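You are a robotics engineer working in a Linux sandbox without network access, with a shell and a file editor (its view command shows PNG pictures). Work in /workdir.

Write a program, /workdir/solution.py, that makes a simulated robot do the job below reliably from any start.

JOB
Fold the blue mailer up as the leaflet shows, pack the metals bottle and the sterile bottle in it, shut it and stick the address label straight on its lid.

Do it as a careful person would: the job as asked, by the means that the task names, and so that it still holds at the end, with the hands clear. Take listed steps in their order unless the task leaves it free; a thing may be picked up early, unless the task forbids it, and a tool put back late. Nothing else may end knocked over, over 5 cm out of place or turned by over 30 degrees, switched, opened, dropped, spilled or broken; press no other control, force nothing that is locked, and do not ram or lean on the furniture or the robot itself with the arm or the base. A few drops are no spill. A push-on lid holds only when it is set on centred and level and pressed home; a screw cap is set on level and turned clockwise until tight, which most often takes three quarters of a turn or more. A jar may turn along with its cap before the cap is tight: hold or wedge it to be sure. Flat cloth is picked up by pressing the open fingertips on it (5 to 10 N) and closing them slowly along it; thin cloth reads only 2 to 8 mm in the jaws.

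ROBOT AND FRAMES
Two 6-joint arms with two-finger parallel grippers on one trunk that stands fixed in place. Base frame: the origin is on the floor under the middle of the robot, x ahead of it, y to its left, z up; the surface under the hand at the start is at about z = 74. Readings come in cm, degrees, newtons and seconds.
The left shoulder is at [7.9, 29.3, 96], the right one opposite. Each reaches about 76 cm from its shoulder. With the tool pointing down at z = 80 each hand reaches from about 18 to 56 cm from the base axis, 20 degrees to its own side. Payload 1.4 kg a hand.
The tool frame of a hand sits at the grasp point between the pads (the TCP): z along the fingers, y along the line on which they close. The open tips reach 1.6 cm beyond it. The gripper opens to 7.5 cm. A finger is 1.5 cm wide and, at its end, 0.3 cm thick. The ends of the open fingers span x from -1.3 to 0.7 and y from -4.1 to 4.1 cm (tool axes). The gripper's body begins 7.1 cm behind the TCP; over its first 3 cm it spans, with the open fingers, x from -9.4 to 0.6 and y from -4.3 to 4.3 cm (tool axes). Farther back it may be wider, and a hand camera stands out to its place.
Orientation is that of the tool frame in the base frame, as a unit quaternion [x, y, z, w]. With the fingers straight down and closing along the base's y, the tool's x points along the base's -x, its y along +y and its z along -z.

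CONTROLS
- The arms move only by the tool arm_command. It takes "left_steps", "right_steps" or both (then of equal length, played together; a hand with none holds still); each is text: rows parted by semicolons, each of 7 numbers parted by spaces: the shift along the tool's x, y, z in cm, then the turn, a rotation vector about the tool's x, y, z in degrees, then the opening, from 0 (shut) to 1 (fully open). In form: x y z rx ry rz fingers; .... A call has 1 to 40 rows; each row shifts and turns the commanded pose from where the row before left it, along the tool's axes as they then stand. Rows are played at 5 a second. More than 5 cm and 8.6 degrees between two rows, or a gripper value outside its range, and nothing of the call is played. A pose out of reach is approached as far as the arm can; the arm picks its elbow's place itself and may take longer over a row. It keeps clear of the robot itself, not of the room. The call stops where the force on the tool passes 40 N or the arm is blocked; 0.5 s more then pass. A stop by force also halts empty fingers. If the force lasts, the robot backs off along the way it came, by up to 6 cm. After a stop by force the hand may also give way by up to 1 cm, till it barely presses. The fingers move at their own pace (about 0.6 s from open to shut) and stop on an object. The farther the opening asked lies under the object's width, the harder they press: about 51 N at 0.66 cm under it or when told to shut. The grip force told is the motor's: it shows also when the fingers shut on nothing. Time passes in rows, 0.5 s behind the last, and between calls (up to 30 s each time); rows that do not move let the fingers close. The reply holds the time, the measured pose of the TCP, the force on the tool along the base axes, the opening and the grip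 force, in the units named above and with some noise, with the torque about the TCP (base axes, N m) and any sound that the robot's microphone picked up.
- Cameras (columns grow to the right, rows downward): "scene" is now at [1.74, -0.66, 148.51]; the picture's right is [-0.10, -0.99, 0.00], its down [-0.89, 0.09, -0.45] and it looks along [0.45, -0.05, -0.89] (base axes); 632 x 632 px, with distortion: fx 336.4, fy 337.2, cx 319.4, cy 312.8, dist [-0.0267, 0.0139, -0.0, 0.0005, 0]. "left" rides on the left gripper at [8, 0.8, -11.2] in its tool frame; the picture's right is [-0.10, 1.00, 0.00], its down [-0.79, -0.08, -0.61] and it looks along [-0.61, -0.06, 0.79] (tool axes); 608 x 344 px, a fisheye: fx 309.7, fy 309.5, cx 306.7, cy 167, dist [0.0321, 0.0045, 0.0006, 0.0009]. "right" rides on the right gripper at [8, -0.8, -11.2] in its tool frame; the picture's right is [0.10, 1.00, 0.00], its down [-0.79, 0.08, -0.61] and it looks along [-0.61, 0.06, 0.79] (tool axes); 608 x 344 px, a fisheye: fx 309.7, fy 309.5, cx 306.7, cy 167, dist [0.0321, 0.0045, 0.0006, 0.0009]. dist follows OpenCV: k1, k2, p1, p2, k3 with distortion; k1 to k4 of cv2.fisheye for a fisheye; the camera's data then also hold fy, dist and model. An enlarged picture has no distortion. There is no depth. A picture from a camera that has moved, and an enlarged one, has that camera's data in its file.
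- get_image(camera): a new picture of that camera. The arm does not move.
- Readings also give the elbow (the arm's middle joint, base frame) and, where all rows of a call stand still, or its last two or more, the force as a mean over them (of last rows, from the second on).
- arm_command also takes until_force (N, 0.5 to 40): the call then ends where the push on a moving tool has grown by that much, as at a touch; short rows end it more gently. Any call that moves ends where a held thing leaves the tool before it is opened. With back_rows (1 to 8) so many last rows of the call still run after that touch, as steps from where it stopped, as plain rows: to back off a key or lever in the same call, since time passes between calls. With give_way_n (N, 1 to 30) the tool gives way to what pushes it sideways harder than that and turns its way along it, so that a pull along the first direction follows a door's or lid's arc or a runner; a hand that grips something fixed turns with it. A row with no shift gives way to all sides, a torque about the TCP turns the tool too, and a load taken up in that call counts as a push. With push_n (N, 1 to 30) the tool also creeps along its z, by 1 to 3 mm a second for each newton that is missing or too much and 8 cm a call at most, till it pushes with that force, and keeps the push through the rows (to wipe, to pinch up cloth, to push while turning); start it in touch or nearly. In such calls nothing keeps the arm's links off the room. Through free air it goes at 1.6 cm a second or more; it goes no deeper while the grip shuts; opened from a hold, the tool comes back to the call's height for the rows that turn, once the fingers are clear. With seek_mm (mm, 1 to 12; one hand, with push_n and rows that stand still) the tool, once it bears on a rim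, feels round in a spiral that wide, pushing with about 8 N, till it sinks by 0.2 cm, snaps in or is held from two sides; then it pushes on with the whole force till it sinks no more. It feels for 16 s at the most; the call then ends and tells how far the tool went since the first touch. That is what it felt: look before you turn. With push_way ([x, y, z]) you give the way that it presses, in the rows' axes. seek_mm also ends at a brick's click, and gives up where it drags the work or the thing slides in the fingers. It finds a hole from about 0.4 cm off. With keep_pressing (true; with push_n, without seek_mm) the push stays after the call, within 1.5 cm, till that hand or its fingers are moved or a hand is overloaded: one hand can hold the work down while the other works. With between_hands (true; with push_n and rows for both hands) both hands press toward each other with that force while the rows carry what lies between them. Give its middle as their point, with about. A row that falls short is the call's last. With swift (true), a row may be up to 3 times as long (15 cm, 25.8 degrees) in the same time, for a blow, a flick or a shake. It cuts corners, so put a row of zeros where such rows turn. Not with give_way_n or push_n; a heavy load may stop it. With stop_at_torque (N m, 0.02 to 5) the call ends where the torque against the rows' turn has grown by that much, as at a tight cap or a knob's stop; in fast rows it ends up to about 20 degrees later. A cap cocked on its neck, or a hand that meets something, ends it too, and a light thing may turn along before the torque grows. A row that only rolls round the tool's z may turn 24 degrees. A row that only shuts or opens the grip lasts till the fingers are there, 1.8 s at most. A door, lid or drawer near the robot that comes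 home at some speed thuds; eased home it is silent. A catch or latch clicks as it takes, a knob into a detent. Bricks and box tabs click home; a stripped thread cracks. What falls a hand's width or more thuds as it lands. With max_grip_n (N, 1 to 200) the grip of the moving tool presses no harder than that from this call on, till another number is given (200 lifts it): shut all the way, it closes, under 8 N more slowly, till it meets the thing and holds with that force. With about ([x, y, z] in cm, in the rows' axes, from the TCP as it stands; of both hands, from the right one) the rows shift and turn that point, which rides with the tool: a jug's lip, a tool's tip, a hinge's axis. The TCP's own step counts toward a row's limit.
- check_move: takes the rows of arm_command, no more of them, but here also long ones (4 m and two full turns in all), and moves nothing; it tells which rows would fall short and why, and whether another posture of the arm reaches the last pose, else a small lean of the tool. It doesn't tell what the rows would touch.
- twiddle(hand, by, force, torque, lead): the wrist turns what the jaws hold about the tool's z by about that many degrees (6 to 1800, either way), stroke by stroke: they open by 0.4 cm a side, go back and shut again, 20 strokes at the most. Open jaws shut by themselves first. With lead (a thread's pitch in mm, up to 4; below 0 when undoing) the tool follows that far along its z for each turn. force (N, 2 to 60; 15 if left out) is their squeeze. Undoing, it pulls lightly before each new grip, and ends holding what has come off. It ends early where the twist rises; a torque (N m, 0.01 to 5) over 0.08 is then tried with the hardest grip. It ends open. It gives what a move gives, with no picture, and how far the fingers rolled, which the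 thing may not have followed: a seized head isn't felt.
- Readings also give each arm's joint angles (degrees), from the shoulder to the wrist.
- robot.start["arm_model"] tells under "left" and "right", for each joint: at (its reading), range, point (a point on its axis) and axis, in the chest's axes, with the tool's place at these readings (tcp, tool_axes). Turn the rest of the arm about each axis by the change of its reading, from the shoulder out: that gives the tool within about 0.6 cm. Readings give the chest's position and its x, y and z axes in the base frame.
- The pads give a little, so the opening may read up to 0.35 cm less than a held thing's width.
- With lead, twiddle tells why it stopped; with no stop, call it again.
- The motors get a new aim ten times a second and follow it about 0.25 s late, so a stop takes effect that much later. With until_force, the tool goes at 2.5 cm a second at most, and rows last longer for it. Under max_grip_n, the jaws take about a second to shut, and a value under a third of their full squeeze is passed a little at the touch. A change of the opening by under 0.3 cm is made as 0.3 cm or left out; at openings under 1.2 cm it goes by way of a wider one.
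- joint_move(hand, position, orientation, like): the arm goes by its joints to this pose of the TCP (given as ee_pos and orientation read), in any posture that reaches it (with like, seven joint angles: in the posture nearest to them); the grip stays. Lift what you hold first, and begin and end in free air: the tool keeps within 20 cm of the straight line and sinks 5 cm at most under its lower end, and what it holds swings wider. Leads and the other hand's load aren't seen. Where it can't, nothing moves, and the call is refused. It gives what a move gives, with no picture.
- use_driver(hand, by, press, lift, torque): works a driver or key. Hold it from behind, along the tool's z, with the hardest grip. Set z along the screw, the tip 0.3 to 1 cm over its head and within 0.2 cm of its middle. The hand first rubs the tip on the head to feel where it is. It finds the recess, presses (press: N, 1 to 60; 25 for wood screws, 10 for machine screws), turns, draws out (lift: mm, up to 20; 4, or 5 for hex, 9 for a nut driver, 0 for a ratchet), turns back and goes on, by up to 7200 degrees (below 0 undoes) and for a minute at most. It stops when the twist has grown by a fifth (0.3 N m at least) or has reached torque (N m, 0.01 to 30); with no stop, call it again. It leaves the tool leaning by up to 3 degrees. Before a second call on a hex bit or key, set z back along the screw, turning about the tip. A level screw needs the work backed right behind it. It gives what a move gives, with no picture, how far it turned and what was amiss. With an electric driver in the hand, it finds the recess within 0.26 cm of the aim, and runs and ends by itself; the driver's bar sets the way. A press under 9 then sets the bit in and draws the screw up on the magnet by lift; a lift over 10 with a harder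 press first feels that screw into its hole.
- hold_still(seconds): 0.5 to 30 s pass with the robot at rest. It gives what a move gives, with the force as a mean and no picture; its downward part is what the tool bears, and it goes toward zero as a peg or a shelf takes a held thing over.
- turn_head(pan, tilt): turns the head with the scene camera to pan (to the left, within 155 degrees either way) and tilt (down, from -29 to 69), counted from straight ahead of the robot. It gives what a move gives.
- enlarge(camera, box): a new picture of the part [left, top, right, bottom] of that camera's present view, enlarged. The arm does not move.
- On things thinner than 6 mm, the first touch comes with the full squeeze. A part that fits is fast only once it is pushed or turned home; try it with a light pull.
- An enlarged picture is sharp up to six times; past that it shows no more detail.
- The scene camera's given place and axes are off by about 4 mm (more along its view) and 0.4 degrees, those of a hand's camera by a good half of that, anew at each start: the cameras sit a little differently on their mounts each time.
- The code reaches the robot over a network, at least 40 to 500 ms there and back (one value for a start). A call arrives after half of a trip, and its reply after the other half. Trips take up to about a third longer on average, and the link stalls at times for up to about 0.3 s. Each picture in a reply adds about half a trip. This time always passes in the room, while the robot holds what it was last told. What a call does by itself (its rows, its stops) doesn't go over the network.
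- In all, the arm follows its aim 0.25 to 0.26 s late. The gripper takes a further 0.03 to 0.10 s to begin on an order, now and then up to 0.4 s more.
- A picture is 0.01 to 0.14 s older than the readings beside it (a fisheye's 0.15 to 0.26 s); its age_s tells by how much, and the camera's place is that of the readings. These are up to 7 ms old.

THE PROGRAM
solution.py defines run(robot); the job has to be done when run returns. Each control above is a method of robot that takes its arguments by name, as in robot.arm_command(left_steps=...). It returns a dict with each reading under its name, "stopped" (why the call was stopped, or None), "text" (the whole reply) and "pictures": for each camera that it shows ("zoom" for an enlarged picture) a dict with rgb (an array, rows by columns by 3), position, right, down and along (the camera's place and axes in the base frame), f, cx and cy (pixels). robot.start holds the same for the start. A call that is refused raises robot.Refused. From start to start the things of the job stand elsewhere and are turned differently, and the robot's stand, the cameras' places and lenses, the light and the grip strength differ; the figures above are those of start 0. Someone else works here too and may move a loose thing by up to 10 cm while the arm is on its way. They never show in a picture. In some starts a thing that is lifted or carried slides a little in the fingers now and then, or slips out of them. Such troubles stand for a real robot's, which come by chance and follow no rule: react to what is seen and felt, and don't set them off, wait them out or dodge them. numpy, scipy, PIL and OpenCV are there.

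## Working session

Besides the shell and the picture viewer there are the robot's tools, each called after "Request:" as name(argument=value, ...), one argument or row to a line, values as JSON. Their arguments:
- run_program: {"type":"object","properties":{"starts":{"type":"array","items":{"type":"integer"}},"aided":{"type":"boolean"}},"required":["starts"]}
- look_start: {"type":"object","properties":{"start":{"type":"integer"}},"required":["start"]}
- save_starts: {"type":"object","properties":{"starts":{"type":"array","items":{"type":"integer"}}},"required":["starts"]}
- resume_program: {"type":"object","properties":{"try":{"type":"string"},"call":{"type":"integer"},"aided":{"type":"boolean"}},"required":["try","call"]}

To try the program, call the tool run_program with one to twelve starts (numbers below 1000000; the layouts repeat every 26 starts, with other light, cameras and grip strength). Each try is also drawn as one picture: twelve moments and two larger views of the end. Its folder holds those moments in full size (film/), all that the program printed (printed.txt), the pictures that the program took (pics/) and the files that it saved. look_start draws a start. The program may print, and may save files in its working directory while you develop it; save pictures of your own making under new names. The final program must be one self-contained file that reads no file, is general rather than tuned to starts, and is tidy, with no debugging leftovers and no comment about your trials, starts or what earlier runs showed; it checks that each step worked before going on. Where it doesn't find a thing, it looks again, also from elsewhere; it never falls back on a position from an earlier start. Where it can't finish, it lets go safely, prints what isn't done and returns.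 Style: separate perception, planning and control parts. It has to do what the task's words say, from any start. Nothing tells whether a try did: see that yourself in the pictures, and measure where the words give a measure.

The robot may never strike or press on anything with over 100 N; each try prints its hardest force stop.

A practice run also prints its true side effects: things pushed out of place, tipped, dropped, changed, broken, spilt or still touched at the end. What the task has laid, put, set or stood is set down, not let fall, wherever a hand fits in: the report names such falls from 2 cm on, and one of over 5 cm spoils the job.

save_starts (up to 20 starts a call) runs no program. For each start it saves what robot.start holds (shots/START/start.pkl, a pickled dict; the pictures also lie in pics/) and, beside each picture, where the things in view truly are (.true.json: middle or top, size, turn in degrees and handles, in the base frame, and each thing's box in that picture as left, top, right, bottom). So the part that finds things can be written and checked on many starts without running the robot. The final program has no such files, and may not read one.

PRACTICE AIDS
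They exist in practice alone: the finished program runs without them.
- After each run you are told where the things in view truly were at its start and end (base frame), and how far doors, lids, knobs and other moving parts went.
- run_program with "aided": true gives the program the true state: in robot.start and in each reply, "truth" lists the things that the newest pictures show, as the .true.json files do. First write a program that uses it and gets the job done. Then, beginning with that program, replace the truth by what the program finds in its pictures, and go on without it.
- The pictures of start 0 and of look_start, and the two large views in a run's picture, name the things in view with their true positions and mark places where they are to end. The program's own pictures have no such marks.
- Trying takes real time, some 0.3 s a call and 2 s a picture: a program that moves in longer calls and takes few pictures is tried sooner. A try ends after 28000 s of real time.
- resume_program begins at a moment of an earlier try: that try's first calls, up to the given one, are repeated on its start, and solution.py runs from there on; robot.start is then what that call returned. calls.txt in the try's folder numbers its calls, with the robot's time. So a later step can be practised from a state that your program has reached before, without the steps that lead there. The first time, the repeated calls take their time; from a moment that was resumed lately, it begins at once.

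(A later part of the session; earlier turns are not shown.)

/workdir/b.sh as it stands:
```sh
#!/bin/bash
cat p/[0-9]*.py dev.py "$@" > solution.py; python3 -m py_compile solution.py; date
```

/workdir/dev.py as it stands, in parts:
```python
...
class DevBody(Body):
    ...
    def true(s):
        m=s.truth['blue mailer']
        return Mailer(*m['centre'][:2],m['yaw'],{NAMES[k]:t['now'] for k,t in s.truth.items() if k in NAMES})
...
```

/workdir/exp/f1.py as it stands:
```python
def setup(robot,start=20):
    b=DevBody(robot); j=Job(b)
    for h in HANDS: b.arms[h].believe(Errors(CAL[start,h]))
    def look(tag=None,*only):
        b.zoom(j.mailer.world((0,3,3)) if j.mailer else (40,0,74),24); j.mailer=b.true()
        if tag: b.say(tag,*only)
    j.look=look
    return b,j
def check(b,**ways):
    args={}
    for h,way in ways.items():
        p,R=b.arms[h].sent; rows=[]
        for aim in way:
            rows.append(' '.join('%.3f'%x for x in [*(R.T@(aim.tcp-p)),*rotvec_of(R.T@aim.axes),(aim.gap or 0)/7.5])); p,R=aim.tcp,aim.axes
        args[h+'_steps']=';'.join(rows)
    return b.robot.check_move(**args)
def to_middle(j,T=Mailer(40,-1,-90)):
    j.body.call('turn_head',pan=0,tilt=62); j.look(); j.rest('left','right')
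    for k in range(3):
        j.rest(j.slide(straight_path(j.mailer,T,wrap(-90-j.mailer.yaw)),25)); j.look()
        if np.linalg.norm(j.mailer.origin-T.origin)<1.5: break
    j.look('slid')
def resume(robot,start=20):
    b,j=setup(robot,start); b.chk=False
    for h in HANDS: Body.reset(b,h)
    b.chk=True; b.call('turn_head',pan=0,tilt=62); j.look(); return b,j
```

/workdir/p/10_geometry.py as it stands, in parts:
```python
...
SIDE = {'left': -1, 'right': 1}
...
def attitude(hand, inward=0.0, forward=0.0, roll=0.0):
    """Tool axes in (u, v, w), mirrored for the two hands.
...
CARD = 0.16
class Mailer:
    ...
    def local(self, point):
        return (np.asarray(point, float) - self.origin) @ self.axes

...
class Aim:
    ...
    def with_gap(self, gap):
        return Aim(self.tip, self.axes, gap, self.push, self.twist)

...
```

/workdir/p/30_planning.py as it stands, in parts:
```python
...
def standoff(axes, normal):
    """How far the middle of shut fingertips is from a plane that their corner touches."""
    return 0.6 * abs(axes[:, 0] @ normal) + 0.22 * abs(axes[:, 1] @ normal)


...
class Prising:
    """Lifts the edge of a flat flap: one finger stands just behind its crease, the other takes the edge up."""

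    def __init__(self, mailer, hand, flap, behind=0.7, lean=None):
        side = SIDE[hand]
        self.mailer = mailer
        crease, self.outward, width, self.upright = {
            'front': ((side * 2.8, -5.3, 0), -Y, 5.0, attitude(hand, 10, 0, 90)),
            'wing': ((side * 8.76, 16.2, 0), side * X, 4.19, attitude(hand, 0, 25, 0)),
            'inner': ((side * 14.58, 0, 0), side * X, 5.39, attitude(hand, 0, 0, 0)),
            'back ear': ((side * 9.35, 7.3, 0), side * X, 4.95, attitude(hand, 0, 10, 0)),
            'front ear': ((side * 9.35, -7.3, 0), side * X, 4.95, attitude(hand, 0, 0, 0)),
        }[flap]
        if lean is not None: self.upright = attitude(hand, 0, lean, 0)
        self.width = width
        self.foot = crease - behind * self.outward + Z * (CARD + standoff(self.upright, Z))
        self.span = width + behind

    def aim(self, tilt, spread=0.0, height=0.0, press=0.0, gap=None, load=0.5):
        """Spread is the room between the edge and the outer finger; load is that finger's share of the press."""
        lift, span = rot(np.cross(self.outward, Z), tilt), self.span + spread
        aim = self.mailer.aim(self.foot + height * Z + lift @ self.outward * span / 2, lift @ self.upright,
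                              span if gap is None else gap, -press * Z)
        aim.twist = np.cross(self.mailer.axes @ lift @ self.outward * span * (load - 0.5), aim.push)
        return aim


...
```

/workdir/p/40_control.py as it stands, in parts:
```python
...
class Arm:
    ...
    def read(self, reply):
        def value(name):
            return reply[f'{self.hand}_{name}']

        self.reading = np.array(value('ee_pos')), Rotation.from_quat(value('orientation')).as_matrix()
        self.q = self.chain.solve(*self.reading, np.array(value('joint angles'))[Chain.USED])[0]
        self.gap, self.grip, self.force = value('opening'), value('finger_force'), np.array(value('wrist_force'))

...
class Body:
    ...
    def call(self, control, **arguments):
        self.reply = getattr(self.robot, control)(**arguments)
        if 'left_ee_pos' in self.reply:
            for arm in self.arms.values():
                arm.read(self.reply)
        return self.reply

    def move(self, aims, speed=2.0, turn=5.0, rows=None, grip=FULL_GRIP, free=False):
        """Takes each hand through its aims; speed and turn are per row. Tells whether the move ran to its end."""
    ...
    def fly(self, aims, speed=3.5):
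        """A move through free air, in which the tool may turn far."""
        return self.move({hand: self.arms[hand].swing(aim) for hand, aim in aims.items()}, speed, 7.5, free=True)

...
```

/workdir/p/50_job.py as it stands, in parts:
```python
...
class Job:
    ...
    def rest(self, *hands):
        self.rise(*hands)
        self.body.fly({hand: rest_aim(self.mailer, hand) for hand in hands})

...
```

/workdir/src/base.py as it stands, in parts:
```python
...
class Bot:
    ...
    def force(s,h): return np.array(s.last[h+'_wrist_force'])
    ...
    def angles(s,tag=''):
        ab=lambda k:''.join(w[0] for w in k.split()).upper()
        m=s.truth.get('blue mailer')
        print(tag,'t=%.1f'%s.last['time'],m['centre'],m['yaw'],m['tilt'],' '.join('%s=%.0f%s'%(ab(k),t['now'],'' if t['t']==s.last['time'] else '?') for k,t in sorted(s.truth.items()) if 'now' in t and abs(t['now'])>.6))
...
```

```bash
cd /workdir && cat sheet.py chk.py t7.py && ls runs/033_start20/pics | head -60 && ls v && cat runs/033_start20/printed.txt
```

```text
import sys,glob,cv2,numpy as np
# sheet.py [run|-] pattern cols width [from to]
run=sys.argv[1]
run=sorted(glob.glob('runs/*'))[-1] if run=='-' else sorted(glob.glob(f'runs/{run}*'))[0]
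pat=sys.argv[2]; cols=int(sys.argv[3]); w=int(sys.argv[4])
fs=[f for f in sorted(glob.glob(run+'/pics/*.png')) if any(p in f.split('/')[-1] for p in pat.split(','))] if pat!='film' else sorted(glob.glob(run+'/film/*.png'))
if len(sys.argv)>5: fs=fs[int(sys.argv[5]):(int(sys.argv[6]) if len(sys.argv)>6 else None)]
ims=[]
for f in fs:
    im=cv2.imread(f); im=cv2.resize(im,(w,int(im.shape[0]*w/im.shape[1])),interpolation=cv2.INTER_AREA)
    im=(255*(im/255.)**0.7).astype(np.uint8)
    cv2.putText(im,f.split('/')[-1][:-4],(3,16),0,0.5,(0,255,255),1); ims.append(im)
rows=[]
for i in range(0,len(ims),cols):
    r=ims[i:i+cols]; h=max(x.shape[0] for x in r)
    r=[np.pad(x,((0,h-x.shape[0]),(0,0),(0,0))) for x in r]+[np.zeros((h,w,3),np.uint8)]*(cols-len(r)); rows.append(np.hstack(r))
cv2.imwrite('v/s.png',np.vstack(rows)); print(run,len(fs))
exec(open('p/10_geometry.py').read())
import pickle
np.set_printoptions(precision=1,suppress=True,linewidth=170)
ST=pickle.load(open('shots/20/start.pkl','rb')); CH={h:Chain(ST,h) for h in HANDS}
def grid(poly,step=.55):
    p=np.array(poly,'f'); lo,hi=p.min(0),p.max(0); G=[(u,v) for u in np.arange(lo[0]+.2,hi[0],step*1.5) for v in np.arange(lo[1]+.2,hi[1],step*1.5) if cv2.pointPolygonTest(p,(float(u),float(v)),False)>0]
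    for a,b in zip(p,np.roll(p,-1,0)):
        k=int(np.linalg.norm(b-a)/.35)+1; G+=[a+(b-a)*i/k for i in range(k)]
    return np.array(G)
GR={k:grid(v[3]) for k,v in PANELS.items()}
POLY={k:np.array(v[3],'f') for k,v in PANELS.items()}
FR={}
def cloud(m):
    P=[];L=[]; FR.update({k:m.frame(k) for k in PANELS})
    for k in PANELS:
        t,s=m.frame(k); P.append(GR[k]@t[:,:2].T+s); L+=[k]*len(GR[k])
    return np.vstack(P),np.array(L)
def seg(P,a,b,r):
    a=np.array(a,float);b=np.array(b,float); t=np.clip((P-a)@(b-a)/((b-a)@(b-a)),0,1); return np.linalg.norm(P-a-t[:,None]*(b-a),axis=1)-r
def sdf(P,tip,R,g,h):
    Q=(P-tip)@R; x,y,d=Q[:,0],np.abs(Q[:,1]),-Q[:,2]; t=np.maximum(.22+.177*d,.75+.387*(d-3))
    f=np.max([x-.6,(-.6-.93*d-x)*.73,-9.4-x,g/2-y,(y-g/2-t)*.95,-d,d-8.7],0)
    b=np.max([x-.6,-9.4-x,y-4.5,8.7-d,d-12],0)
    s=SIDE[h]
    return np.array([f,b,seg(Q,(-4.4,0,-14),(-4.4,0,-19),3.6),np.minimum(np.linalg.norm(Q-[8,-.8*s,-12.8],axis=1)-2.1,seg(Q,(-1,0,-16),(8,-.8*s,-12.8),.8))])
PIECE=['finger','body','motor','cam','arm']
def hpts(g,h):
    P=[(x,s*(g/2+t),-d) for d in (0,1.5,3,5,7,8.7) for x in np.linspace(.6,max(-9.4,-.6-.93*d),2+int(d/2)) for s in(-1,1) for t in (0,max(.22+.177*d,.75+.387*(d-3)))]
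    P+=[(x,y,-d) for d in(8.7,12) for x in(-9.4,-6,-3,.6) for y in(-4.5,0,4.5)]
    P+=[(-4.4+3.6*cos(a),3.6*sin(a),-d) for a in range(0,360,45) for d in(14,17,20)]
    P+=[np.array([8,-.8*SIDE[h],-12.8])+2.1*np.array(v) for v in list(np.eye(3))+list(-np.eye(3))+[np.array(v)/3**.5 for v in itertools.product((-1,1),repeat=3)]]
    return np.array(P,float)
SPOTS=[(37.5,-2),(43,-2),(37.5,8),(43,8)]
def reach(h,tip,R,spots=SPOTS):
    mg=99; pl=99
    for x,y in spots:
        m=Mailer(x,y,-90); Rw=m.axes@R; t=m.world(tip); q,s=CH[h].closed_form(t-1.6*Rw[:,2],Rw); mg=min(mg,s)
        if x<40:
            P=hpts(0,h)@Rw.T+t; pl=min(pl,np.max([P[:,0]-17,np.abs(P[:,2]-88)-2.5],0).min())
    return mg,pl
def clear(h,tip,R,g,P,L,C=None,other=None):
    S=sdf(P,tip,R,g,h); need=1.2 if C is None else np.minimum(1.2,.12*np.linalg.norm(P-C,axis=1)+1e-3)
    sc=S/need
    if C is not None: sc[:,np.linalg.norm(P-C,axis=1)<1.2]=9
    i,j=np.unravel_index(sc.argmin(),sc.shape); res=[(sc[i,j],PIECE[i]+'/'+L[j])]
    H=hpts(g,h); Hw=H@R.T+tip; far=H[:,2]<-1; res.append(((Hw[far,2]/np.minimum(1.5,-.15*H[far,2])).min(),'table'))
    for sg in ((0,) if g==0 else (-1,1)):
        A=tip+R@[0,sg*(g/2+.1),-.05]; B=np.array([[x,sg*(g/2+.1),-8.7] for x in(0,-4,-8.5)])@R.T+tip
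        for k,(t,s) in FR.items():
            a=(A-s)@t; b=(B-s)@t
            for e in b[b[:,2]*a[2]<0]:
                x=a+(e-a)*a[2]/(a[2]-e[2]); d=cv2.pointPolygonTest(POLY[k],(float(x[0]),float(x[1])),True)
                if d>0: res.append((-d,'cross/'+k))
    if other: res.append((sdf(Hw,*other).min()/2,'other'))
    return min(res)
def touch(C,n,R): return C-n*(.6*abs(n@R[:,0])+.22*abs(n@R[:,1])+.08)
def search(h,C,n,m,other=None,top=4,spots=SPOTS,near=None):
    P,L=cloud(m); k=np.linalg.norm(P-C,axis=1)<22; P,L=P[k],L[k]; out=[]
    for i in range(0,81,10):
      for f in range(-50,61,10):
        for r in range(-120,151,15):
            R=attitude(h,i,f,r); tip=touch(C,n,R)
            if CH[h].closed_form(Mailer(43,8*SIDE[h]*(h=='right')-2*(h=='left'),-90).world(tip-1.6*R[:,2]),rot(Z,-90)@R)[1]<4: continue
            c=clear(h,tip,R,0,P,L,C,other)
            if c[0]<-.5: continue
            mg,pl=reach(h,tip,R,spots); out.append((min(c[0],mg/8,pl/1.5,1.3)-(0 if near is None else .004*np.linalg.norm(rotvec_of(R.T@attitude(h,*near)))),(i,f,r),c,mg,pl))
    out.sort(key=lambda o:-o[0]); return out[:top]
def line(h,C,n,m,att,other=None,spots=SPOTS):
    P,L=cloud(m); R=attitude(h,*att); tip=touch(C,n,R); c=clear(h,tip,R,0,P,L,C,other); mg,pl=reach(h,tip,R,spots)
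    return '%s %.1f %s j%.0f p%.0f'%(tuple(int(a) for a in att),c[0],c[1],mg,pl)
ATT=[(i,f,r) for i in range(-10,81,10) for f in range(-40,61,10) for r in range(-120,151,15)]
_R={h:np.array([attitude(h,*a) for a in ATT]) for h in HANDS}
def scores(h,C,n,m,other=None,spots=SPOTS,g=0,tipf=None,skip=()):
    P,L=cloud(m); k=(np.linalg.norm(P-C,axis=1)<22)&~np.isin(L,skip); P,L=P[k],L[k]; S=np.full(len(ATT),-9.)
    for j,R in enumerate(_R[h]):
        tip=touch(C,n,R) if tipf is None else tipf(R)
        if CH[h].closed_form(Mailer(43,8*(h=='right')-2*(h=='left'),-90).world(tip-1.6*R[:,2]),rot(Z,-90)@R)[1]<3: continue
        c=clear(h,tip,R,g,P,L,C,other)
        if c[0]<0: S[j]=c[0]-.1; continue
        mg,pl=reach(h,tip,R,spots); S[j]=min(c[0],mg/8,pl/1.5,1.3)
    return S
def dp(h,states,other=None,spots=SPOTS,w=.012,show=True):
    S=[scores(h,C,n,m,other,spots) for C,n,m in states]; R=_R[h].reshape(-1,9)
    D=np.degrees(np.arccos(np.clip((R@R.T-1)/2,-1,1))).astype('f'); D=w*D+(D/45)**4
    cost=[3*np.maximum(0,1.1-s)**1.5 for s in S]; acc=cost[0]; back=[]
    for c in cost[1:]:
        T=acc[:,None]+D; back.append(T.argmin(0)); acc=T.min(0)+c
    j=acc.argmin(); path=[j]
    for b in back[::-1]: j=b[j]; path.append(j)
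    path=path[::-1]
    return [line(h,*st,ATT[j],other,spots) for st,j in zip(states,path)]
exec(open('chk.py').read())
pin=(np.array([-5,0,.16]),attitude('left',30,0,90),4,'left')
base={'right inner':20,'left inner':20,'right wing':14}
st=[]
for a,r in((25,4.9),(50,4.7),(75,4.2),(100,4.2)):
    m=Mailer(40,0,-90,base|{'front':a}); st.append((m.on('front',4,-5.3-r),m.normal('front'),m))
print('front',*dp('right',st,pin),sep='\n  ')
for att in [(40,25,0),(50,30,0),(40,30,30),(30,25,60),(40,30,60),(50,40,45),(50,40,-30)]: print(line('right',*st[0],att,pin),'|',line('right',*st[0],att,pin,[(40,-2),(40,8)]))
st=[]
for a,r,u,w in((6,10.5,7.5,42),(25,9.5,7.5,38),(50,7.5,7,30),(75,5.5,7,20),(95,4.2,7,20)):
    m=Mailer(40,0,-90,base|{'front':50,'back':a,'right wing':w}); n='lid' if r>5 else 'back'; st.append((m.on(n,u,5.3+r),m.normal(n),m))
print('back',*dp('right',st,pin),sep='\n  ')
for s in st: print(line('right',*s,(55,0,0),pin),'|',line('right',*s,(55,-10,0),pin))
pin=(np.array([-13,0,.16]),attitude('left',40,0,90),4,'left')
st=[]
for a,r in((45,4.2),(80,4.2),(110,4.2),(140,4.2),(172,4.2)):
    m=Mailer(40,0,-90,base|{'front':50,'back':a,'right wing':20}); st.append((m.on('back',7,5.3+r),m.normal('back'),m))
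print('back2',*dp('right',st,pin),sep='\n  ')
for s in st: print(line('right',*s,(55,0,0),pin),'|',line('right',*s,(55,-10,0),pin),'|',line('right',*s,(60,0,20),pin))
st=[]
for a,r in((45,4.8),(80,4.2),(110,4.2),(140,4.2),(175,4.2)):
    m=Mailer(40,0,-90,base|{'front':a,'back':90,'right wing':20}); st.append((m.on('front',3,-5.3-r),m.normal('front'),m))
print('front2',*dp('right',st,pin),sep='\n  ')
000_left.json
000_left.png
000_right.json
000_right.png
000_scene.json
000_scene.png
002_scene.json
002_scene.png
003_zoom.json
003_zoom.png
027_zoom.json
027_zoom.png
028_zoom.json
028_zoom.png
034_right.json
034_right.png
040_zoom.json
040_zoom.png
061_zoom.json
061_zoom.png
067_left.json
067_left.png
073_zoom.json
073_zoom.png
094_zoom.json
094_zoom.png
100_right.json
100_right.png
126_zoom.json
126_zoom.png
132_left.json
132_left.png
156_zoom.json
156_zoom.png
161_right.json
161_right.png
185_zoom.json
185_zoom.png
190_left.json
190_left.png
214_zoom.json
214_zoom.png
219_right.json
219_right.png
242_zoom.json
242_zoom.png
247_left.json
247_left.png
270_zoom.json
270_zoom.png
275_right.json
275_right.png
298_zoom.json
298_zoom.png
299_zoom.json
299_zoom.png
a.png
a13.png
a20.png
b.png
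m0.png
m1.png
m2.png
s.png
slid #23 [39.8, 0.3, 74.1] -92.0 0 
STOP 41 stopped in row 8 (right hand): the arm was blocked (hand on something outside); the commanded pose is now the measured one
r wing N14 g12 l22 1/3.67/8 0/3.34/0 0/3.31/0 0/3.31/0 0/3.37/0 -> 0/5.03/0 [ 0.1 -0.2] 0.0
SHORT 67 left hand would fall short: (row 4: the arm can't take that pose from this posture; short by 0.4 cm and 1.0 degrees; no clear posture reaches the last
STOP 68 stopped in row 5 (left hand): the arm was blocked (hand on something outside); the commanded pose is now the measured one
SHORT 75 left hand would fall short: (row 8: the arm can't take that pose from this posture; short by 3.2 cm and 4.0 degrees; no clear posture reaches the last
STOP 76 stopped in row 8 (left hand): the arm was blocked (hand on something outside); the commanded pose is now the measured one
l wing N14 g12 l22 0/3.43/2 0/3.35/0 0/3.33/0 1/3.33/0 1/3.35/0 -> 1/5.04/0 [-0.2 -0.6] -1.0
RESET 102 right [ 2.7 -0.4 -2.1  3.   2.1  2.1]
r back ear N14 g12 l25 1/4.38/8 12/4.38/8 24/4.38/7 35/4.37/8 17/4.32/4 -> 11/5.80/0 [0.2 0.4] -1.0
l back ear N14 g16 l25 1/4.38/9 13/4.36/8 25/4.36/9 37/4.36/8 18/4.29/5 -> 12/5.84/0 [-0.3 -1.1] 0.0
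r inner N14 g12 l25 1/5.56/8 15/5.40/8 27/4.85/10 39/4.41/10 21/4.32/6 -> 12/5.73/0 [0.1 0.2] 0.0
l inner N10 g12 l25 1/4.78/9 13/4.58/8 25/4.26/8 0/4.07/0 0/4.10/0 -> 4/5.80/0 [ 0.2 -2. ] 1.0
r front ear N14 g12 l0 0/4.88/8 13/4.71/7 25/4.50/15 37/4.49/14 19/4.36/6 -> 12/5.76/0 [0.2 0.5] -1.0
l front ear N10 g16 l0 1/4.36/6 13/4.36/6 25/4.36/6 38/4.36/6 18/4.36/5 -> 11/5.79/0 [ 0.1 -0.4] 1.0
r front N14 g12 lNone 1/4.76/8 12/4.60/9 0/4.38/0 0/4.36/0 0/4.42/0 -> 0/5.82/0 [0. 0.] 0.0
end #261 [40.2, -2.9, 74.1] -93.0 0 LBE=12 LFE=11 LI=6 RBE=11 RFE=12 RI=13
```

View /workdir/start0/pics/000_scene.png

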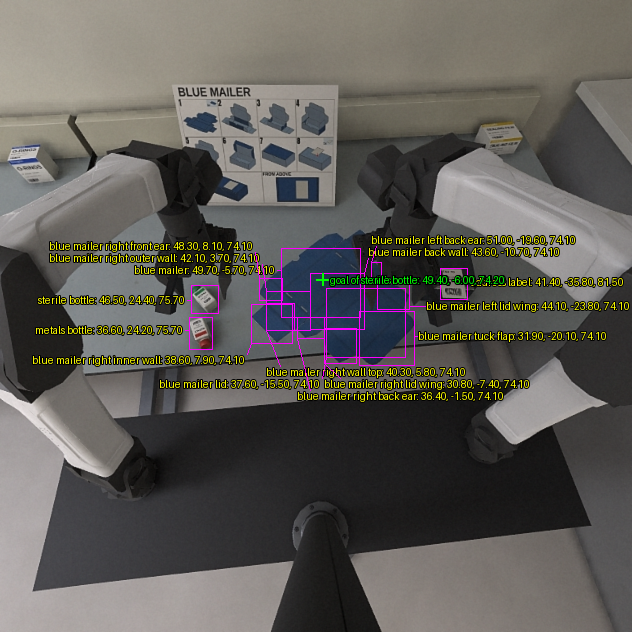

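```bash
cd /workdir && ls runs/003_start0/pics runs/004_start19/pics; python3 - <<'E'
import cv2,numpy as np
fs=['034_right','040_zoom','067_left','073_zoom']
ims=[cv2.imread(f'runs/033_start20/pics/{f}.png') for f in fs]
ims=[(255*(cv2.resize(i,(600,int(600*i.shape[0]/i.shape[1])))/255.)**.6).astype('uint8') for i in ims]
h=max(i.shape[0] for i in ims); ims=[np.pad(i,((0,h-i.shape[0]),(0,0),(0,0))) for i in ims]
cv2.imwrite('v/s.png',np.vstack([np.hstack(ims[:2]),np.hstack(ims[2:])]))
E
```

```text
runs/003_start0/pics:
000_left.json
000_left.png
000_right.json
000_right.png
000_scene.json
000_scene.png
001_zoom.json
001_zoom.png
002_zoom.json
002_zoom.png
003_zoom.json
003_zoom.png
004_zoom.json
004_zoom.png
005_zoom.json
005_zoom.png
006_zoom.json
006_zoom.png
007_zoom.json
007_zoom.png
008_zoom.json
008_zoom.png

runs/004_start19/pics:
000_left.json
000_left.png
000_right.json
000_right.png
000_scene.json
000_scene.png
028_scene.json
028_scene.png
```

View /workdir/v/s.png

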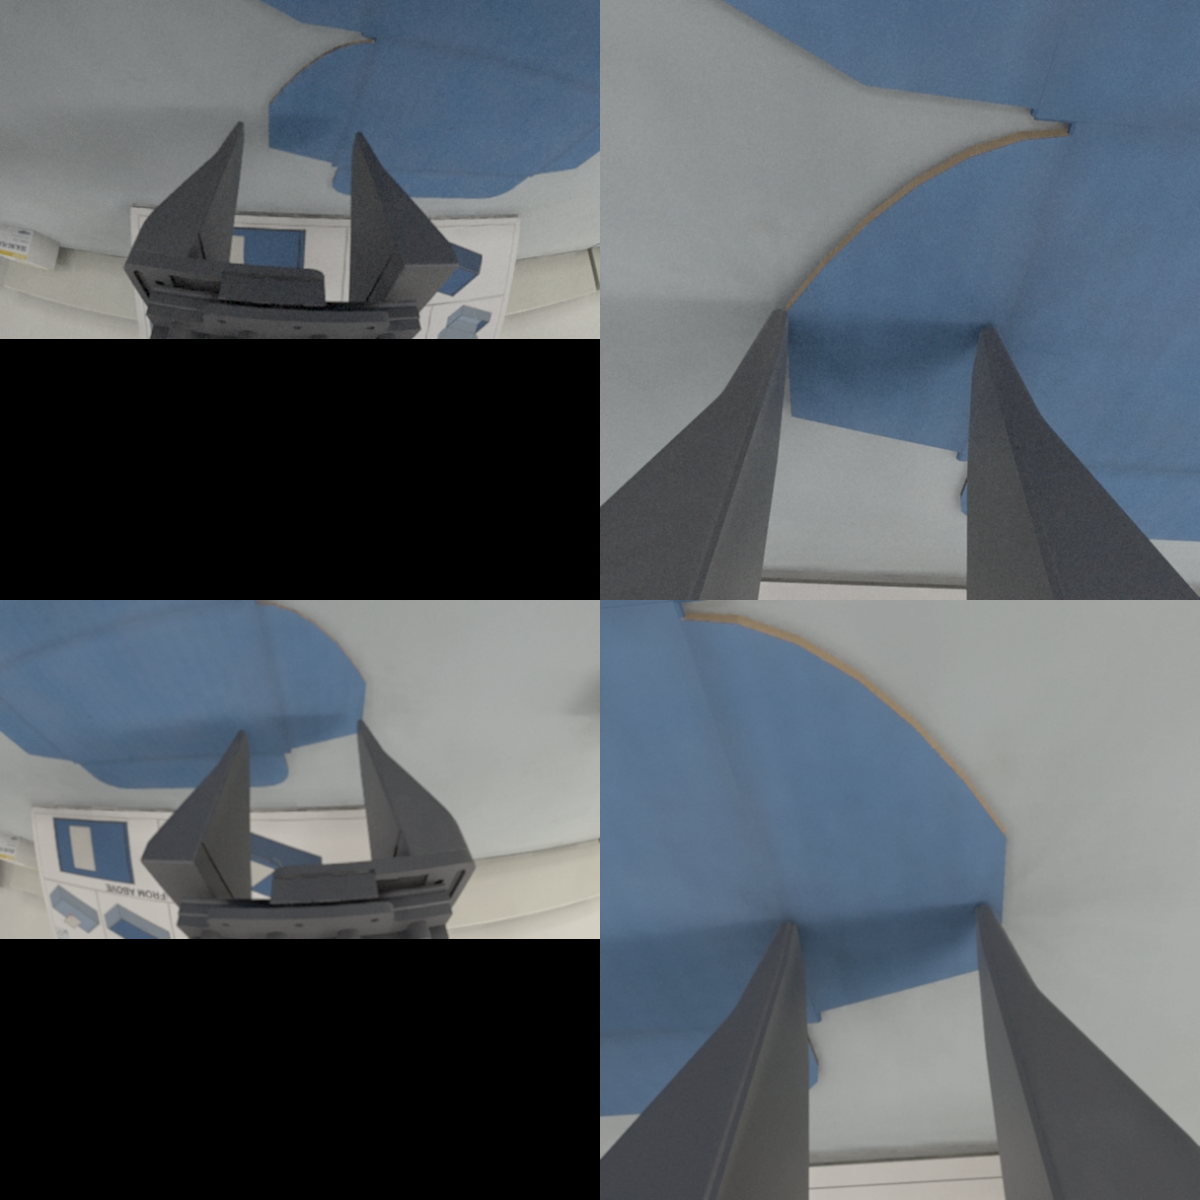

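```bash
cd /workdir && python3 sheet.py 003_start0 zoom 3 460 0 6
```

```text
runs/003_start0 6
```

View /workdir/v/s.png

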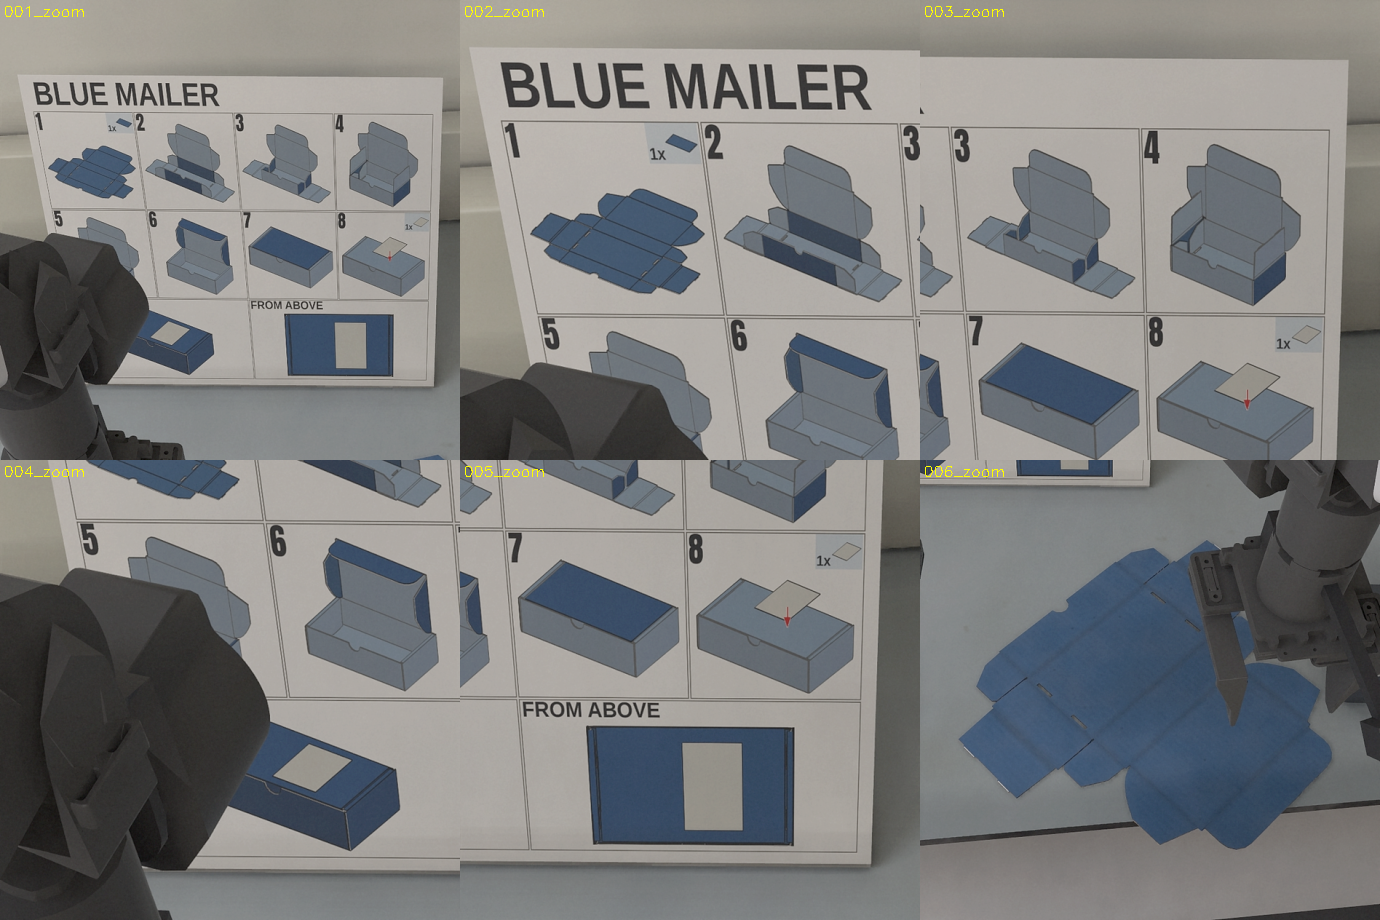

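```bash
cd /workdir && python3 - <<'E'
import re
s=open('p/30_planning.py').read()
a=s.index("    def __init__(self, mailer, hand, flap, behind"); b=s.index("    def aim(self, tilt")
s=s[:a]+'''    def __init__(self, mailer, hand, flap, behind=1.4):
        side = SIDE[hand]
        self.mailer = mailer
        crease, self.outward, self.width, self.upright = {
            'front': ((side * 2.8, -5.3, 0), -Y, 5.0, attitude(hand, 10, 0, 90)),
            'back': ((side * 10.6, 5.3, 0), Y, 4.8, attitude(hand, -3, 0, 90)),
            'inner': ((side * 14.58, 0, 0), side * X, 5.39, attitude(hand, 0, 15, 0)),
        }[flap]
        self.foot = crease - behind * self.outward + Z * (CARD + standoff(self.upright, Z))
        self.span = self.width + behind

'''+s[b:]
open('p/30_planning.py','w').write(s)
E
cat > exp/g1.py <<'E'
def prise(b,j,hand,flap,bh,N,g,top):
    P=Prising(j.mailer,hand,flap,bh); a=b.arms[hand]; names=[flap,hand+' back ear'] if flap!='inner' else [hand+' inner',hand+' top']
    w=P.width-1.3; m0=j.mailer
    def A(): m=b.true(); return '%.0f+%.0f/%.2f/%.0f'%(*[m.angles[n] for n in names],a.gap,a.grip)
    b.fly({hand:P.aim(-1,.6,8)}); b.move({hand:P.aim(-1,.6,1)},free=True)
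    b.move({hand:[P.aim(-1,.6,0),P.aim(-1,.6,0,N,None,.3)]},speed=.3); s='%s %s b%.1f N%d g%d'%(hand[0],flap,bh,N,g)
    a.aim=a.aim.with_gap(w); b.move({hand:P.aim(-1,0,0,N,w,.25)},rows=7,grip=g); s+=' '+A()
    if flap=='back': b.call('enlarge',camera=hand,box=[200,50,420,200])
    T=np.arange(0,top+1,2.)
    for k in range(0,len(T),6): b.move({hand:[P.aim(t,-.3,0,N,w,max(0,.2-t/20)) for t in T[k:k+6]]},rows=1,grip=g); s+=' '+A()
    e=top*.45
    b.move({hand:[P.aim(t,-.3,0,N,w,0) for t in np.arange(top-2,e,-3)]+[P.aim(e,-.3,0,4,w,0)]},rows=1,grip=g); s+=' '+A()
    w=a.gap+1.4
    b.move({hand:[P.aim(e,-.3,0,0,w)]},rows=4); b.move({hand:[P.aim(e,-.3,2,0,w),P.aim(10,0,8,0,w)]}); s+=' -> '+A()
    j.rest(hand); j.look(); print(s,(j.mailer.origin-m0.origin)[:2].round(1),j.mailer.yaw-m0.yaw)
def run(robot):
    b,j=resume(robot)
    prise(b,j,'right','front',1.4,16,12,34)
    prise(b,j,'right','back',1.4,16,12,46)
    prise(b,j,'right','inner',1.2,16,12,34)
    prise(b,j,'left','inner',1.2,16,10,34)
    j.look('end')
E
./b.sh exp/f1.py exp/g1.py
```

```text
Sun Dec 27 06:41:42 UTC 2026
```

Request:
resume_program(
  try="033_start20",
  call=23,
  aided=true,
)

```text
start 20: the program ran to its end; ended at 178 s after 109 calls; force stops 0; side effects: none; picture: runs/034_start20/film.png
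truly, at the start (base frame, cm): blue mailer middle [37.1, 5.7, 74.1], turned -92.0 degrees; metals bottle middle [34.9, 36.2, 75.7], turned 122.0 degrees; blue mailer inside top [37.5, 5.6, 74.2], turned -92.0 degrees; sterile bottle middle [55.1, 32.0, 75.7], turned -4.0 degrees; address label middle [40.3, -43.4, 81.5], turned -75.0 degrees; blue mailer left inner wall middle [37.8, 23.2, 74.1], turned to 0.0 degrees (shut 90.0, open 0.0); blue mailer left wall top middle [37.7, 20.5, 74.1], turned to 0.0 degrees (shut 90.0, open 0.0); blue mailer right front ear middle [29.1, -5.7, 74.1], turned to -0.0 degrees (shut 90.0, open 0.0); blue mailer left front ear middle [29.9, 17.6, 74.1], turned to -0.0 degrees (shut 90.0, open 0.0); blue mailer left outer wall middle [37.6, 17.8, 74.1], turned to 0.0 degrees (shut 90.0, open 0.0); blue mailer right outer wall middle [36.7, -6.4, 74.1], turned to 0.0 degrees (shut 90.0, open 0.0); blue mailer right wall top middle [36.6, -9.2, 74.1], turned to 0.0 degrees (shut 90.0, open 0.0); blue mailer right inner wall middle [36.5, -11.8, 74.1], turned to 0.0 degrees (shut 90.0, open 0.0); blue mailer left back ear middle [45.2, 17.0, 74.1], turned to 0.0 degrees (shut 90.0, open 0.0); blue mailer front wall middle [29.4, 5.9, 74.1], turned to 0.0 degrees (shut 90.0, open 0.0); blue mailer right back ear middle [44.3, -6.2, 74.1], turned to 0.0 degrees (shut 90.0, open 0.0)
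truly, at the end (base frame, cm): blue mailer middle [40.9, 0.9, 74.1], turned -91.0 degrees; metals bottle middle [34.9, 36.2, 75.7], turned 122.0 degrees; blue mailer inside top [41.3, 0.9, 74.2], turned -91.0 degrees; sterile bottle middle [55.1, 32.0, 75.7], turned -4.0 degrees; address label middle [40.3, -43.4, 81.5], turned -75.0 degrees; blue mailer left inner wall middle [41.3, 18.3, 74.8], turned to 15.7 degrees (shut 90.0, open 0.0); blue mailer right inner wall middle [40.6, -16.5, 74.8], turned to 16.5 degrees (shut 90.0, open 0.0); blue mailer left wall top middle [41.2, 15.7, 74.1], turned to -0.2 degrees (shut 90.0, open 0.0); blue mailer left front ear middle [33.5, 12.7, 74.4], turned to 0.1 degrees (shut 90.0, open 0.0); blue mailer right wall top middle [40.7, -13.9, 74.1], turned to 0.0 degrees (shut 90.0, open 0.0); blue mailer left outer wall middle [41.2, 13.0, 74.1], turned to -0.0 degrees (shut 90.0, open 0.0); blue mailer right front ear middle [33.1, -10.6, 74.4], turned to 0.0 degrees (shut 90.0, open 0.0); blue mailer right outer wall middle [40.7, -11.2, 74.1], turned to 0.0 degrees (shut 90.0, open 0.0); blue mailer left back ear middle [48.8, 12.4, 74.1], turned to 0.2 degrees (shut 90.0, open 0.0); label feeder middle [44.4, -42.3, 77.7], turned -75.0 degrees; blue mailer right back ear middle [48.4, -10.9, 74.1], turned to 1.0 degrees (shut 90.0, open 0.0)
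truly, parts that move: blue mailer left inner wall turns from 90 (shut) to 0 (open) degrees: 0 at the start, 0 to 37.2 on the way, 15.7 at the end; blue mailer left wall top turns from 90 (shut) to 0 (open) degrees: 0 at the start, -0.7 to 5 on the way, -0.2 at the end; blue mailer right front ear turns from 90 (shut) to 0 (open) degrees: -0 at the start, -0 to -0 on the way, 0 at the end; blue mailer left front ear turns from 90 (shut) to 0 (open) degrees: -0 at the start, -0 to 0.1 on the way, 0.1 at the end; blue mailer left outer wall turns from 90 (shut) to 0 (open) degrees: 0 at the start, -0.2 to 0.1 on the way, -0 at the end; blue mailer right outer wall turns from 90 (shut) to 0 (open) degrees: 0 at the start, -0.2 to 0.3 on the way, 0 at the end; blue mailer right wall top turns from 90 (shut) to 0 (open) degrees: 0 at the start, -0.3 to 7.6 on the way, 0 at the end; blue mailer right inner wall turns from 90 (shut) to 0 (open) degrees: 0 at the start, 0 to 39.1 on the way, 16.5 at the end
r front b1.4 N16 g12 0+0/5.98/14 14+0/5.90/10 27+0/4.91/5 6+0/3.56/0 6+0/3.63/0 -> 6+0/5.04/0 [0.1 0. ] 1.0
r back b1.4 N16 g12 1+0/6.42/9 0+1/4.38/0 0+1/3.37/0 0+1/3.34/0 0+1/3.52/0 0+1/3.61/0 -> -0+1/5.04/0 [0.7 0.1] 0.0
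r inner b1.2 N16 g12 0+1/6.34/9 9+8/6.15/7 27+1/4.55/9 38+1/4.52/7 22+-0/4.12/3 -> 16+0/5.49/0 [0.3 1.1] -1.0
l inner b1.2 N16 g10 0+1/5.69/6 10+5/4.78/8 26+1/4.49/6 37+1/4.36/10 20+-1/4.22/4 -> 16+-0/5.59/0 [ 0.  -0.6] 1.0
end #109 [40.9, 0.9, 74.1] -91.0 0 front=6? LI=16 RI=16
```

```bash
cd /workdir && python3 sheet.py - zoom 3 420 1 4; grep -n "" runs/034_start20/calls.txt | sed -n 8,24p | cut -c1-220; ls runs/034_start20
```

```text
runs/034_start20 3
8:8 7.4 s check_move
9:9 11.9 s arm_command
10:10 12.3 s check_move
11:11 14.8 s arm_command
12:12 15.2 s check_move
13:13 17.1 s arm_command
14:14 17.4 s check_move
15:15 20.3 s arm_command
16:16 20.6 s check_move
17:17 23.7 s arm_command
18:18 24.0 s check_move
19:19 25.9 s arm_command
20:20 26.3 s check_move
21:21 30.7 s arm_command
22:22 31.1 s enlarge
23:23 31.7 s enlarge
24:24 32.9 s joint_move
calls.txt
film
film.png
pics
printed.txt
solution.py
```

View /workdir/v/s.png

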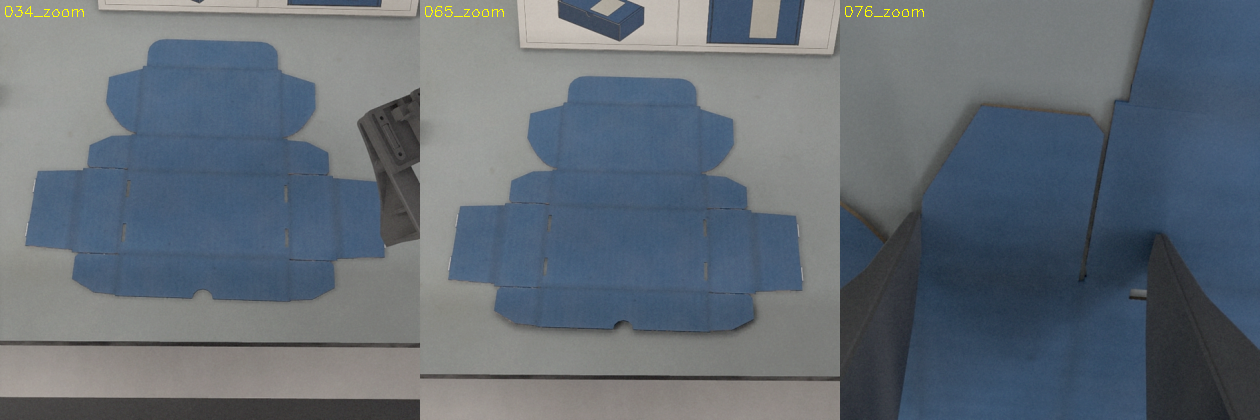

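```bash
cd /workdir && cat > exp/g1.py <<'E'
def prise(b,j,hand,flap,bh,N,g,top,stop=.5):
    P=Prising(j.mailer,hand,flap,bh); a=b.arms[hand]; names=[flap,hand+' back ear'] if flap!='inner' else [hand+' inner',hand+' top']
    w=P.width-stop; m0=j.mailer
    def A():
        m=b.true(); t=a.actual; o=t.axes[:,1]*np.sign(t.axes[:,1]@m.axes@P.outward); f=m.local(t.tip-o*a.gap/2)-P.foot; e=m.local(t.tip+o*a.gap/2)
        return '\n   %.0f+%.0f gap%.2f g%.0f F%.0f foot%+.2f h%.2f,%.2f'%(*[m.angles[n] for n in names],a.gap,a.grip,a.force[2],f@P.outward,f[2],e[2])
    b.fly({hand:P.aim(-1,.6,8)}); b.move({hand:P.aim(-1,.6,1)},free=True)
    b.move({hand:[P.aim(-1,.6,0),P.aim(-1,.6,0,8,None,.4)]},speed=.3); s='%s %s b%.1f N%d g%d'%(hand[0],flap,bh,N,g)+A()
    b.move({hand:P.aim(-1,0,0,8,P.span-.6,.4)},rows=5,grip=15); s+=A()
    b.move({hand:P.aim(-1,0,0,N,P.span-.6,.15)},rows=3,grip=15); s+=A()
    a.aim=a.aim.with_gap(w)
    b.move({hand:[P.aim(-1,-.3,0,N,w,.15)]*3+[P.aim(t,-.3,0,N,w,max(0,.15-t/20)) for t in np.linspace(1,top,7)]},rows=1,grip=g); s+=A()
    e=top*.45
    b.move({hand:[P.aim(t,-.3,0,N,w,0) for t in np.arange(top-2,e,-3)]+[P.aim(e,-.3,0,4,w,0)]},rows=1,grip=g); s+=A()
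    w=min(7.5,a.gap+1.4)
    b.move({hand:[P.aim(e,-.3,0,0,w)]},rows=4); b.move({hand:[P.aim(e,-.3,2,0,w),P.aim(10,0,8,0,w)]}); s+=A()
    j.rest(hand); j.look(); print(s,(j.mailer.origin-m0.origin)[:2].round(1),j.mailer.yaw-m0.yaw)
def run(robot):
    b,j=resume(robot); b.chk=False
    prise(b,j,'right','front',1.4,20,8,26)
    prise(b,j,'right','back',1.4,20,8,36)
    prise(b,j,'right','inner',1.2,20,8,28,.9)
    j.look('end')
E
./b.sh exp/f1.py exp/g1.py
```

```text
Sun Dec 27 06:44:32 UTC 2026
```

Request:
resume_program(
  try="033_start20",
  call=23,
  aided=true,
)

```text
start 20: the program ran to its end; ended at 117 s after 42 calls; force stops 0; side effects: none; picture: runs/035_start20/film.png
truly, at the start (base frame, cm): blue mailer middle [37.1, 5.7, 74.1], turned -92.0 degrees; metals bottle middle [34.9, 36.2, 75.7], turned 122.0 degrees; blue mailer inside top [37.5, 5.6, 74.2], turned -92.0 degrees; sterile bottle middle [55.1, 32.0, 75.7], turned -4.0 degrees; address label middle [40.3, -43.4, 81.5], turned -75.0 degrees; blue mailer left inner wall middle [37.8, 23.2, 74.1], turned to 0.0 degrees (shut 90.0, open 0.0); blue mailer left wall top middle [37.7, 20.5, 74.1], turned to 0.0 degrees (shut 90.0, open 0.0); blue mailer right front ear middle [29.1, -5.7, 74.1], turned to -0.0 degrees (shut 90.0, open 0.0); blue mailer left front ear middle [29.9, 17.6, 74.1], turned to -0.0 degrees (shut 90.0, open 0.0); blue mailer left outer wall middle [37.6, 17.8, 74.1], turned to 0.0 degrees (shut 90.0, open 0.0); blue mailer right outer wall middle [36.7, -6.4, 74.1], turned to 0.0 degrees (shut 90.0, open 0.0); blue mailer right wall top middle [36.6, -9.2, 74.1], turned to 0.0 degrees (shut 90.0, open 0.0); blue mailer right inner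 wall middle [36.5, -11.8, 74.1], turned to 0.0 degrees (shut 90.0, open 0.0); blue mailer left back ear middle [45.2, 17.0, 74.1], turned to 0.0 degrees (shut 90.0, open 0.0); blue mailer front wall middle [29.4, 5.9, 74.1], turned to 0.0 degrees (shut 90.0, open 0.0); blue mailer right back ear middle [44.3, -6.2, 74.1], turned to 0.0 degrees (shut 90.0, open 0.0)
truly, at the end (base frame, cm): blue mailer middle [39.7, 0.7, 74.1], turned -92.0 degrees; metals bottle middle [34.9, 36.2, 75.7], turned 122.0 degrees; blue mailer inside top [40.1, 0.7, 74.2], turned -92.0 degrees; sterile bottle middle [55.1, 32.0, 75.7], turned -4.0 degrees; address label middle [40.3, -43.4, 81.5], turned -75.0 degrees; blue mailer right inner wall middle [38.9, -16.8, 74.4], turned to 5.0 degrees (shut 90.0, open 0.0); blue mailer right wall top middle [39.1, -14.1, 74.1], turned to 1.2 degrees (shut 90.0, open 0.0); blue mailer left inner wall middle [40.4, 18.2, 74.1], turned to 0.0 degrees (shut 90.0, open 0.0); blue mailer right front ear middle [31.6, -10.6, 74.3], turned to 0.1 degrees (shut 90.0, open 0.0); blue mailer right outer wall middle [39.2, -11.4, 74.1], turned to -0.0 degrees (shut 90.0, open 0.0); blue mailer left wall top middle [40.3, 15.5, 74.1], turned to 0.0 degrees (shut 90.0, open 0.0); blue mailer left front ear middle [32.6, 12.6, 74.3], turned to 0.1 degrees (shut 90.0, open 0.0); blue mailer left outer wall middle [40.2, 12.8, 74.1], turned to -0.0 degrees (shut 90.0, open 0.0); label feeder middle [44.4, -42.3, 77.7], turned -75.0 degrees; blue mailer right back ear middle [46.8, -11.3, 74.1], turned to 0.5 degrees (shut 90.0, open 0.0); blue mailer left back ear middle [47.8, 12.0, 74.1], turned to 0.2 degrees (shut 90.0, open 0.0)
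truly, parts that move: blue mailer left inner wall turns from 90 (shut) to 0 (open) degrees: 0 at the start, 0 to 0 on the way, 0 at the end; blue mailer left wall top turns from 90 (shut) to 0 (open) degrees: 0 at the start, 0 to 0 on the way, 0 at the end; blue mailer right front ear turns from 90 (shut) to 0 (open) degrees: -0 at the start, -0 to 0.1 on the way, 0.1 at the end; blue mailer left front ear turns from 90 (shut) to 0 (open) degrees: -0 at the start, -0 to 0.1 on the way, 0.1 at the end; blue mailer left outer wall turns from 90 (shut) to 0 (open) degrees: 0 at the start, 0 to 0.1 on the way, -0 at the end; blue mailer right outer wall turns from 90 (shut) to 0 (open) degrees: 0 at the start, -0.2 to 0.3 on the way, -0 at the end; blue mailer right wall top turns from 90 (shut) to 0 (open) degrees: 0 at the start, 0 to 1.3 on the way, 1.2 at the end; blue mailer right inner wall turns from 90 (shut) to 0 (open) degrees: 0 at the start, 0 to 5 on the way, 5 at the end
r front b1.4 N20 g8
   0+0 gap7.09 g0 F11 foot+0.08 h0.10,0.27
   0+0 gap5.90 g6 F11 foot+0.30 h0.09,0.29
   0+0 gap5.90 g6 F24 foot+0.47 h-0.07,0.15
   5+0 gap4.59 g0 F21 foot+0.34 h0.09,2.33
   5+0 gap4.65 g0 F3 foot+0.43 h0.13,1.34
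   5+0 gap6.10 g0 F-2 foot+0.05 h7.90,9.23 [0. 0.] 0.0
r back b1.4 N20 g8
   0+0 gap6.79 g0 F11 foot-0.07 h-0.01,0.04
   0+0 gap5.68 g0 F8 foot+0.56 h-0.06,0.08
   0+0 gap5.68 g0 F16 foot+0.51 h-0.19,-0.04
   0+0 gap4.34 g0 F16 foot+0.32 h-0.07,2.58
   0+0 gap4.43 g0 F5 foot+0.67 h0.06,1.50
   -0+0 gap5.79 g0 F-1 foot+0.37 h7.79,8.95 [-0.2  0.1] 0.0
r inner b1.2 N20 g8
   -0+0 gap7.14 g0 F13 foot+0.02 h0.08,0.25
   0+1 gap6.12 g8 F12 foot+0.30 h0.07,0.36
   -0+1 gap6.04 g6 F18 foot+0.50 h-0.11,0.19
   5+1 gap4.47 g0 F19 foot+1.09 h0.10,2.58
   5+1 gap4.54 g0 F2 foot+1.31 h0.08,1.48
   5+1 gap5.94 g0 F-3 foot+0.54 h7.83,9.19 [0.1 0.3] 0.0
end #42 [39.7, 0.7, 74.1] -92.0 0 front=5? RI=5
```

```bash
cd /workdir && python3 - <<'E'
s=open('p/30_planning.py').read()
s=s.replace("""            'back': ((side * 10.6, 5.3, 0), Y, 4.8, attitude(hand, -3, 0, 90)),
""","""            'back': ((side * 11.0, 5.3, 0), Y, 4.8, attitude(hand, 0, 0, 90)),
            'back ear': ((side * 9.35, 7.3, 0), side * X, 4.95, attitude(hand, 0, 20, 0)),
            'wing': ((side * 8.76, 16.6, 0), side * X, 4.19, attitude(hand, 0, 40, 0)),
""")
open('p/30_planning.py','w').write(s)
E
cat > exp/g1.py <<'E'
def prise(b,j,hand,flap,bh,N,g,top,stop=.5):
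    P=Prising(j.mailer,hand,flap,bh); a=b.arms[hand]; names={'inner':[hand+' inner',hand+' top'],'wing':[hand+' wing','back'],'back ear':[hand+' back ear','back']}.get(flap,[flap,hand+' back ear'])
    w=P.width-stop; m0=j.mailer
    def A():
        m=b.true(); t=a.actual; o=t.axes[:,1]*np.sign(t.axes[:,1]@m.axes@P.outward); f=m.local(t.tip-o*a.gap/2)-P.foot; e=m.local(t.tip+o*a.gap/2)
        return ' | %.0f+%.0f %.2f g%.0f F%.0f ft%+.1f'%(*[m.angles[n] for n in names],a.gap,a.grip,a.force[2],f@P.outward)
    b.fly({hand:P.aim(-1,.6,8)}); b.move({hand:P.aim(-1,.6,1)},free=True)
    b.move({hand:[P.aim(-1,.6,0),P.aim(-1,.6,0,8,None,.4)]},speed=.3); s='%s %s b%.1f N%d g%d\n'%(hand[0],flap,bh,N,g)
    a.aim=a.aim.with_gap(P.span-.9)
    b.move({hand:[P.aim(-1,0,0,8,P.span-.9,.4)]*3+[P.aim(-1,0,0,n,P.span-.9,3/n) for n in np.linspace(8,N,4)]},rows=1,grip=g); s+=A()
    a.aim=a.aim.with_gap(w)
    b.move({hand:[P.aim(-1,-.3,0,N,w,3/N)]*2+[P.aim(t,-.3,0,N,w,max(0,.1-t/20)) for t in np.arange(1,top+1,3)]},rows=1,grip=g); s+=A()
    e=top*.45
    b.move({hand:[P.aim(t,-.3,0,N,w,0) for t in np.arange(top-2,e,-3)]+[P.aim(e,-.3,0,N/2,w,0)]},rows=1,grip=g); s+=A()
    w=min(7.5,a.gap+1.4)
    b.move({hand:[P.aim(e,-.3,0,0,w)]},rows=4); b.move({hand:[P.aim(e,-.3,2,0,w),P.aim(10,0,8,0,w)]})
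    j.rest(hand); j.look(); s+=A()[:9]; print(s,(j.mailer.origin-m0.origin)[:2].round(1),j.mailer.yaw-m0.yaw)
def run(robot):
    b,j=resume(robot); b.chk=False
    prise(b,j,'right','front',1.4,26,16,25)
    prise(b,j,'right','front',1.4,26,16,37)
    prise(b,j,'left','wing',1.4,24,14,25)
    prise(b,j,'right','back ear',1.2,20,12,34,.7)
    prise(b,j,'right','back',1.4,24,14,49)
    prise(b,j,'right','inner',1.2,26,16,34,.9)
    j.look('end')
E
./b.sh exp/f1.py exp/g1.py
```

```text
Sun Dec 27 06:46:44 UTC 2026
```

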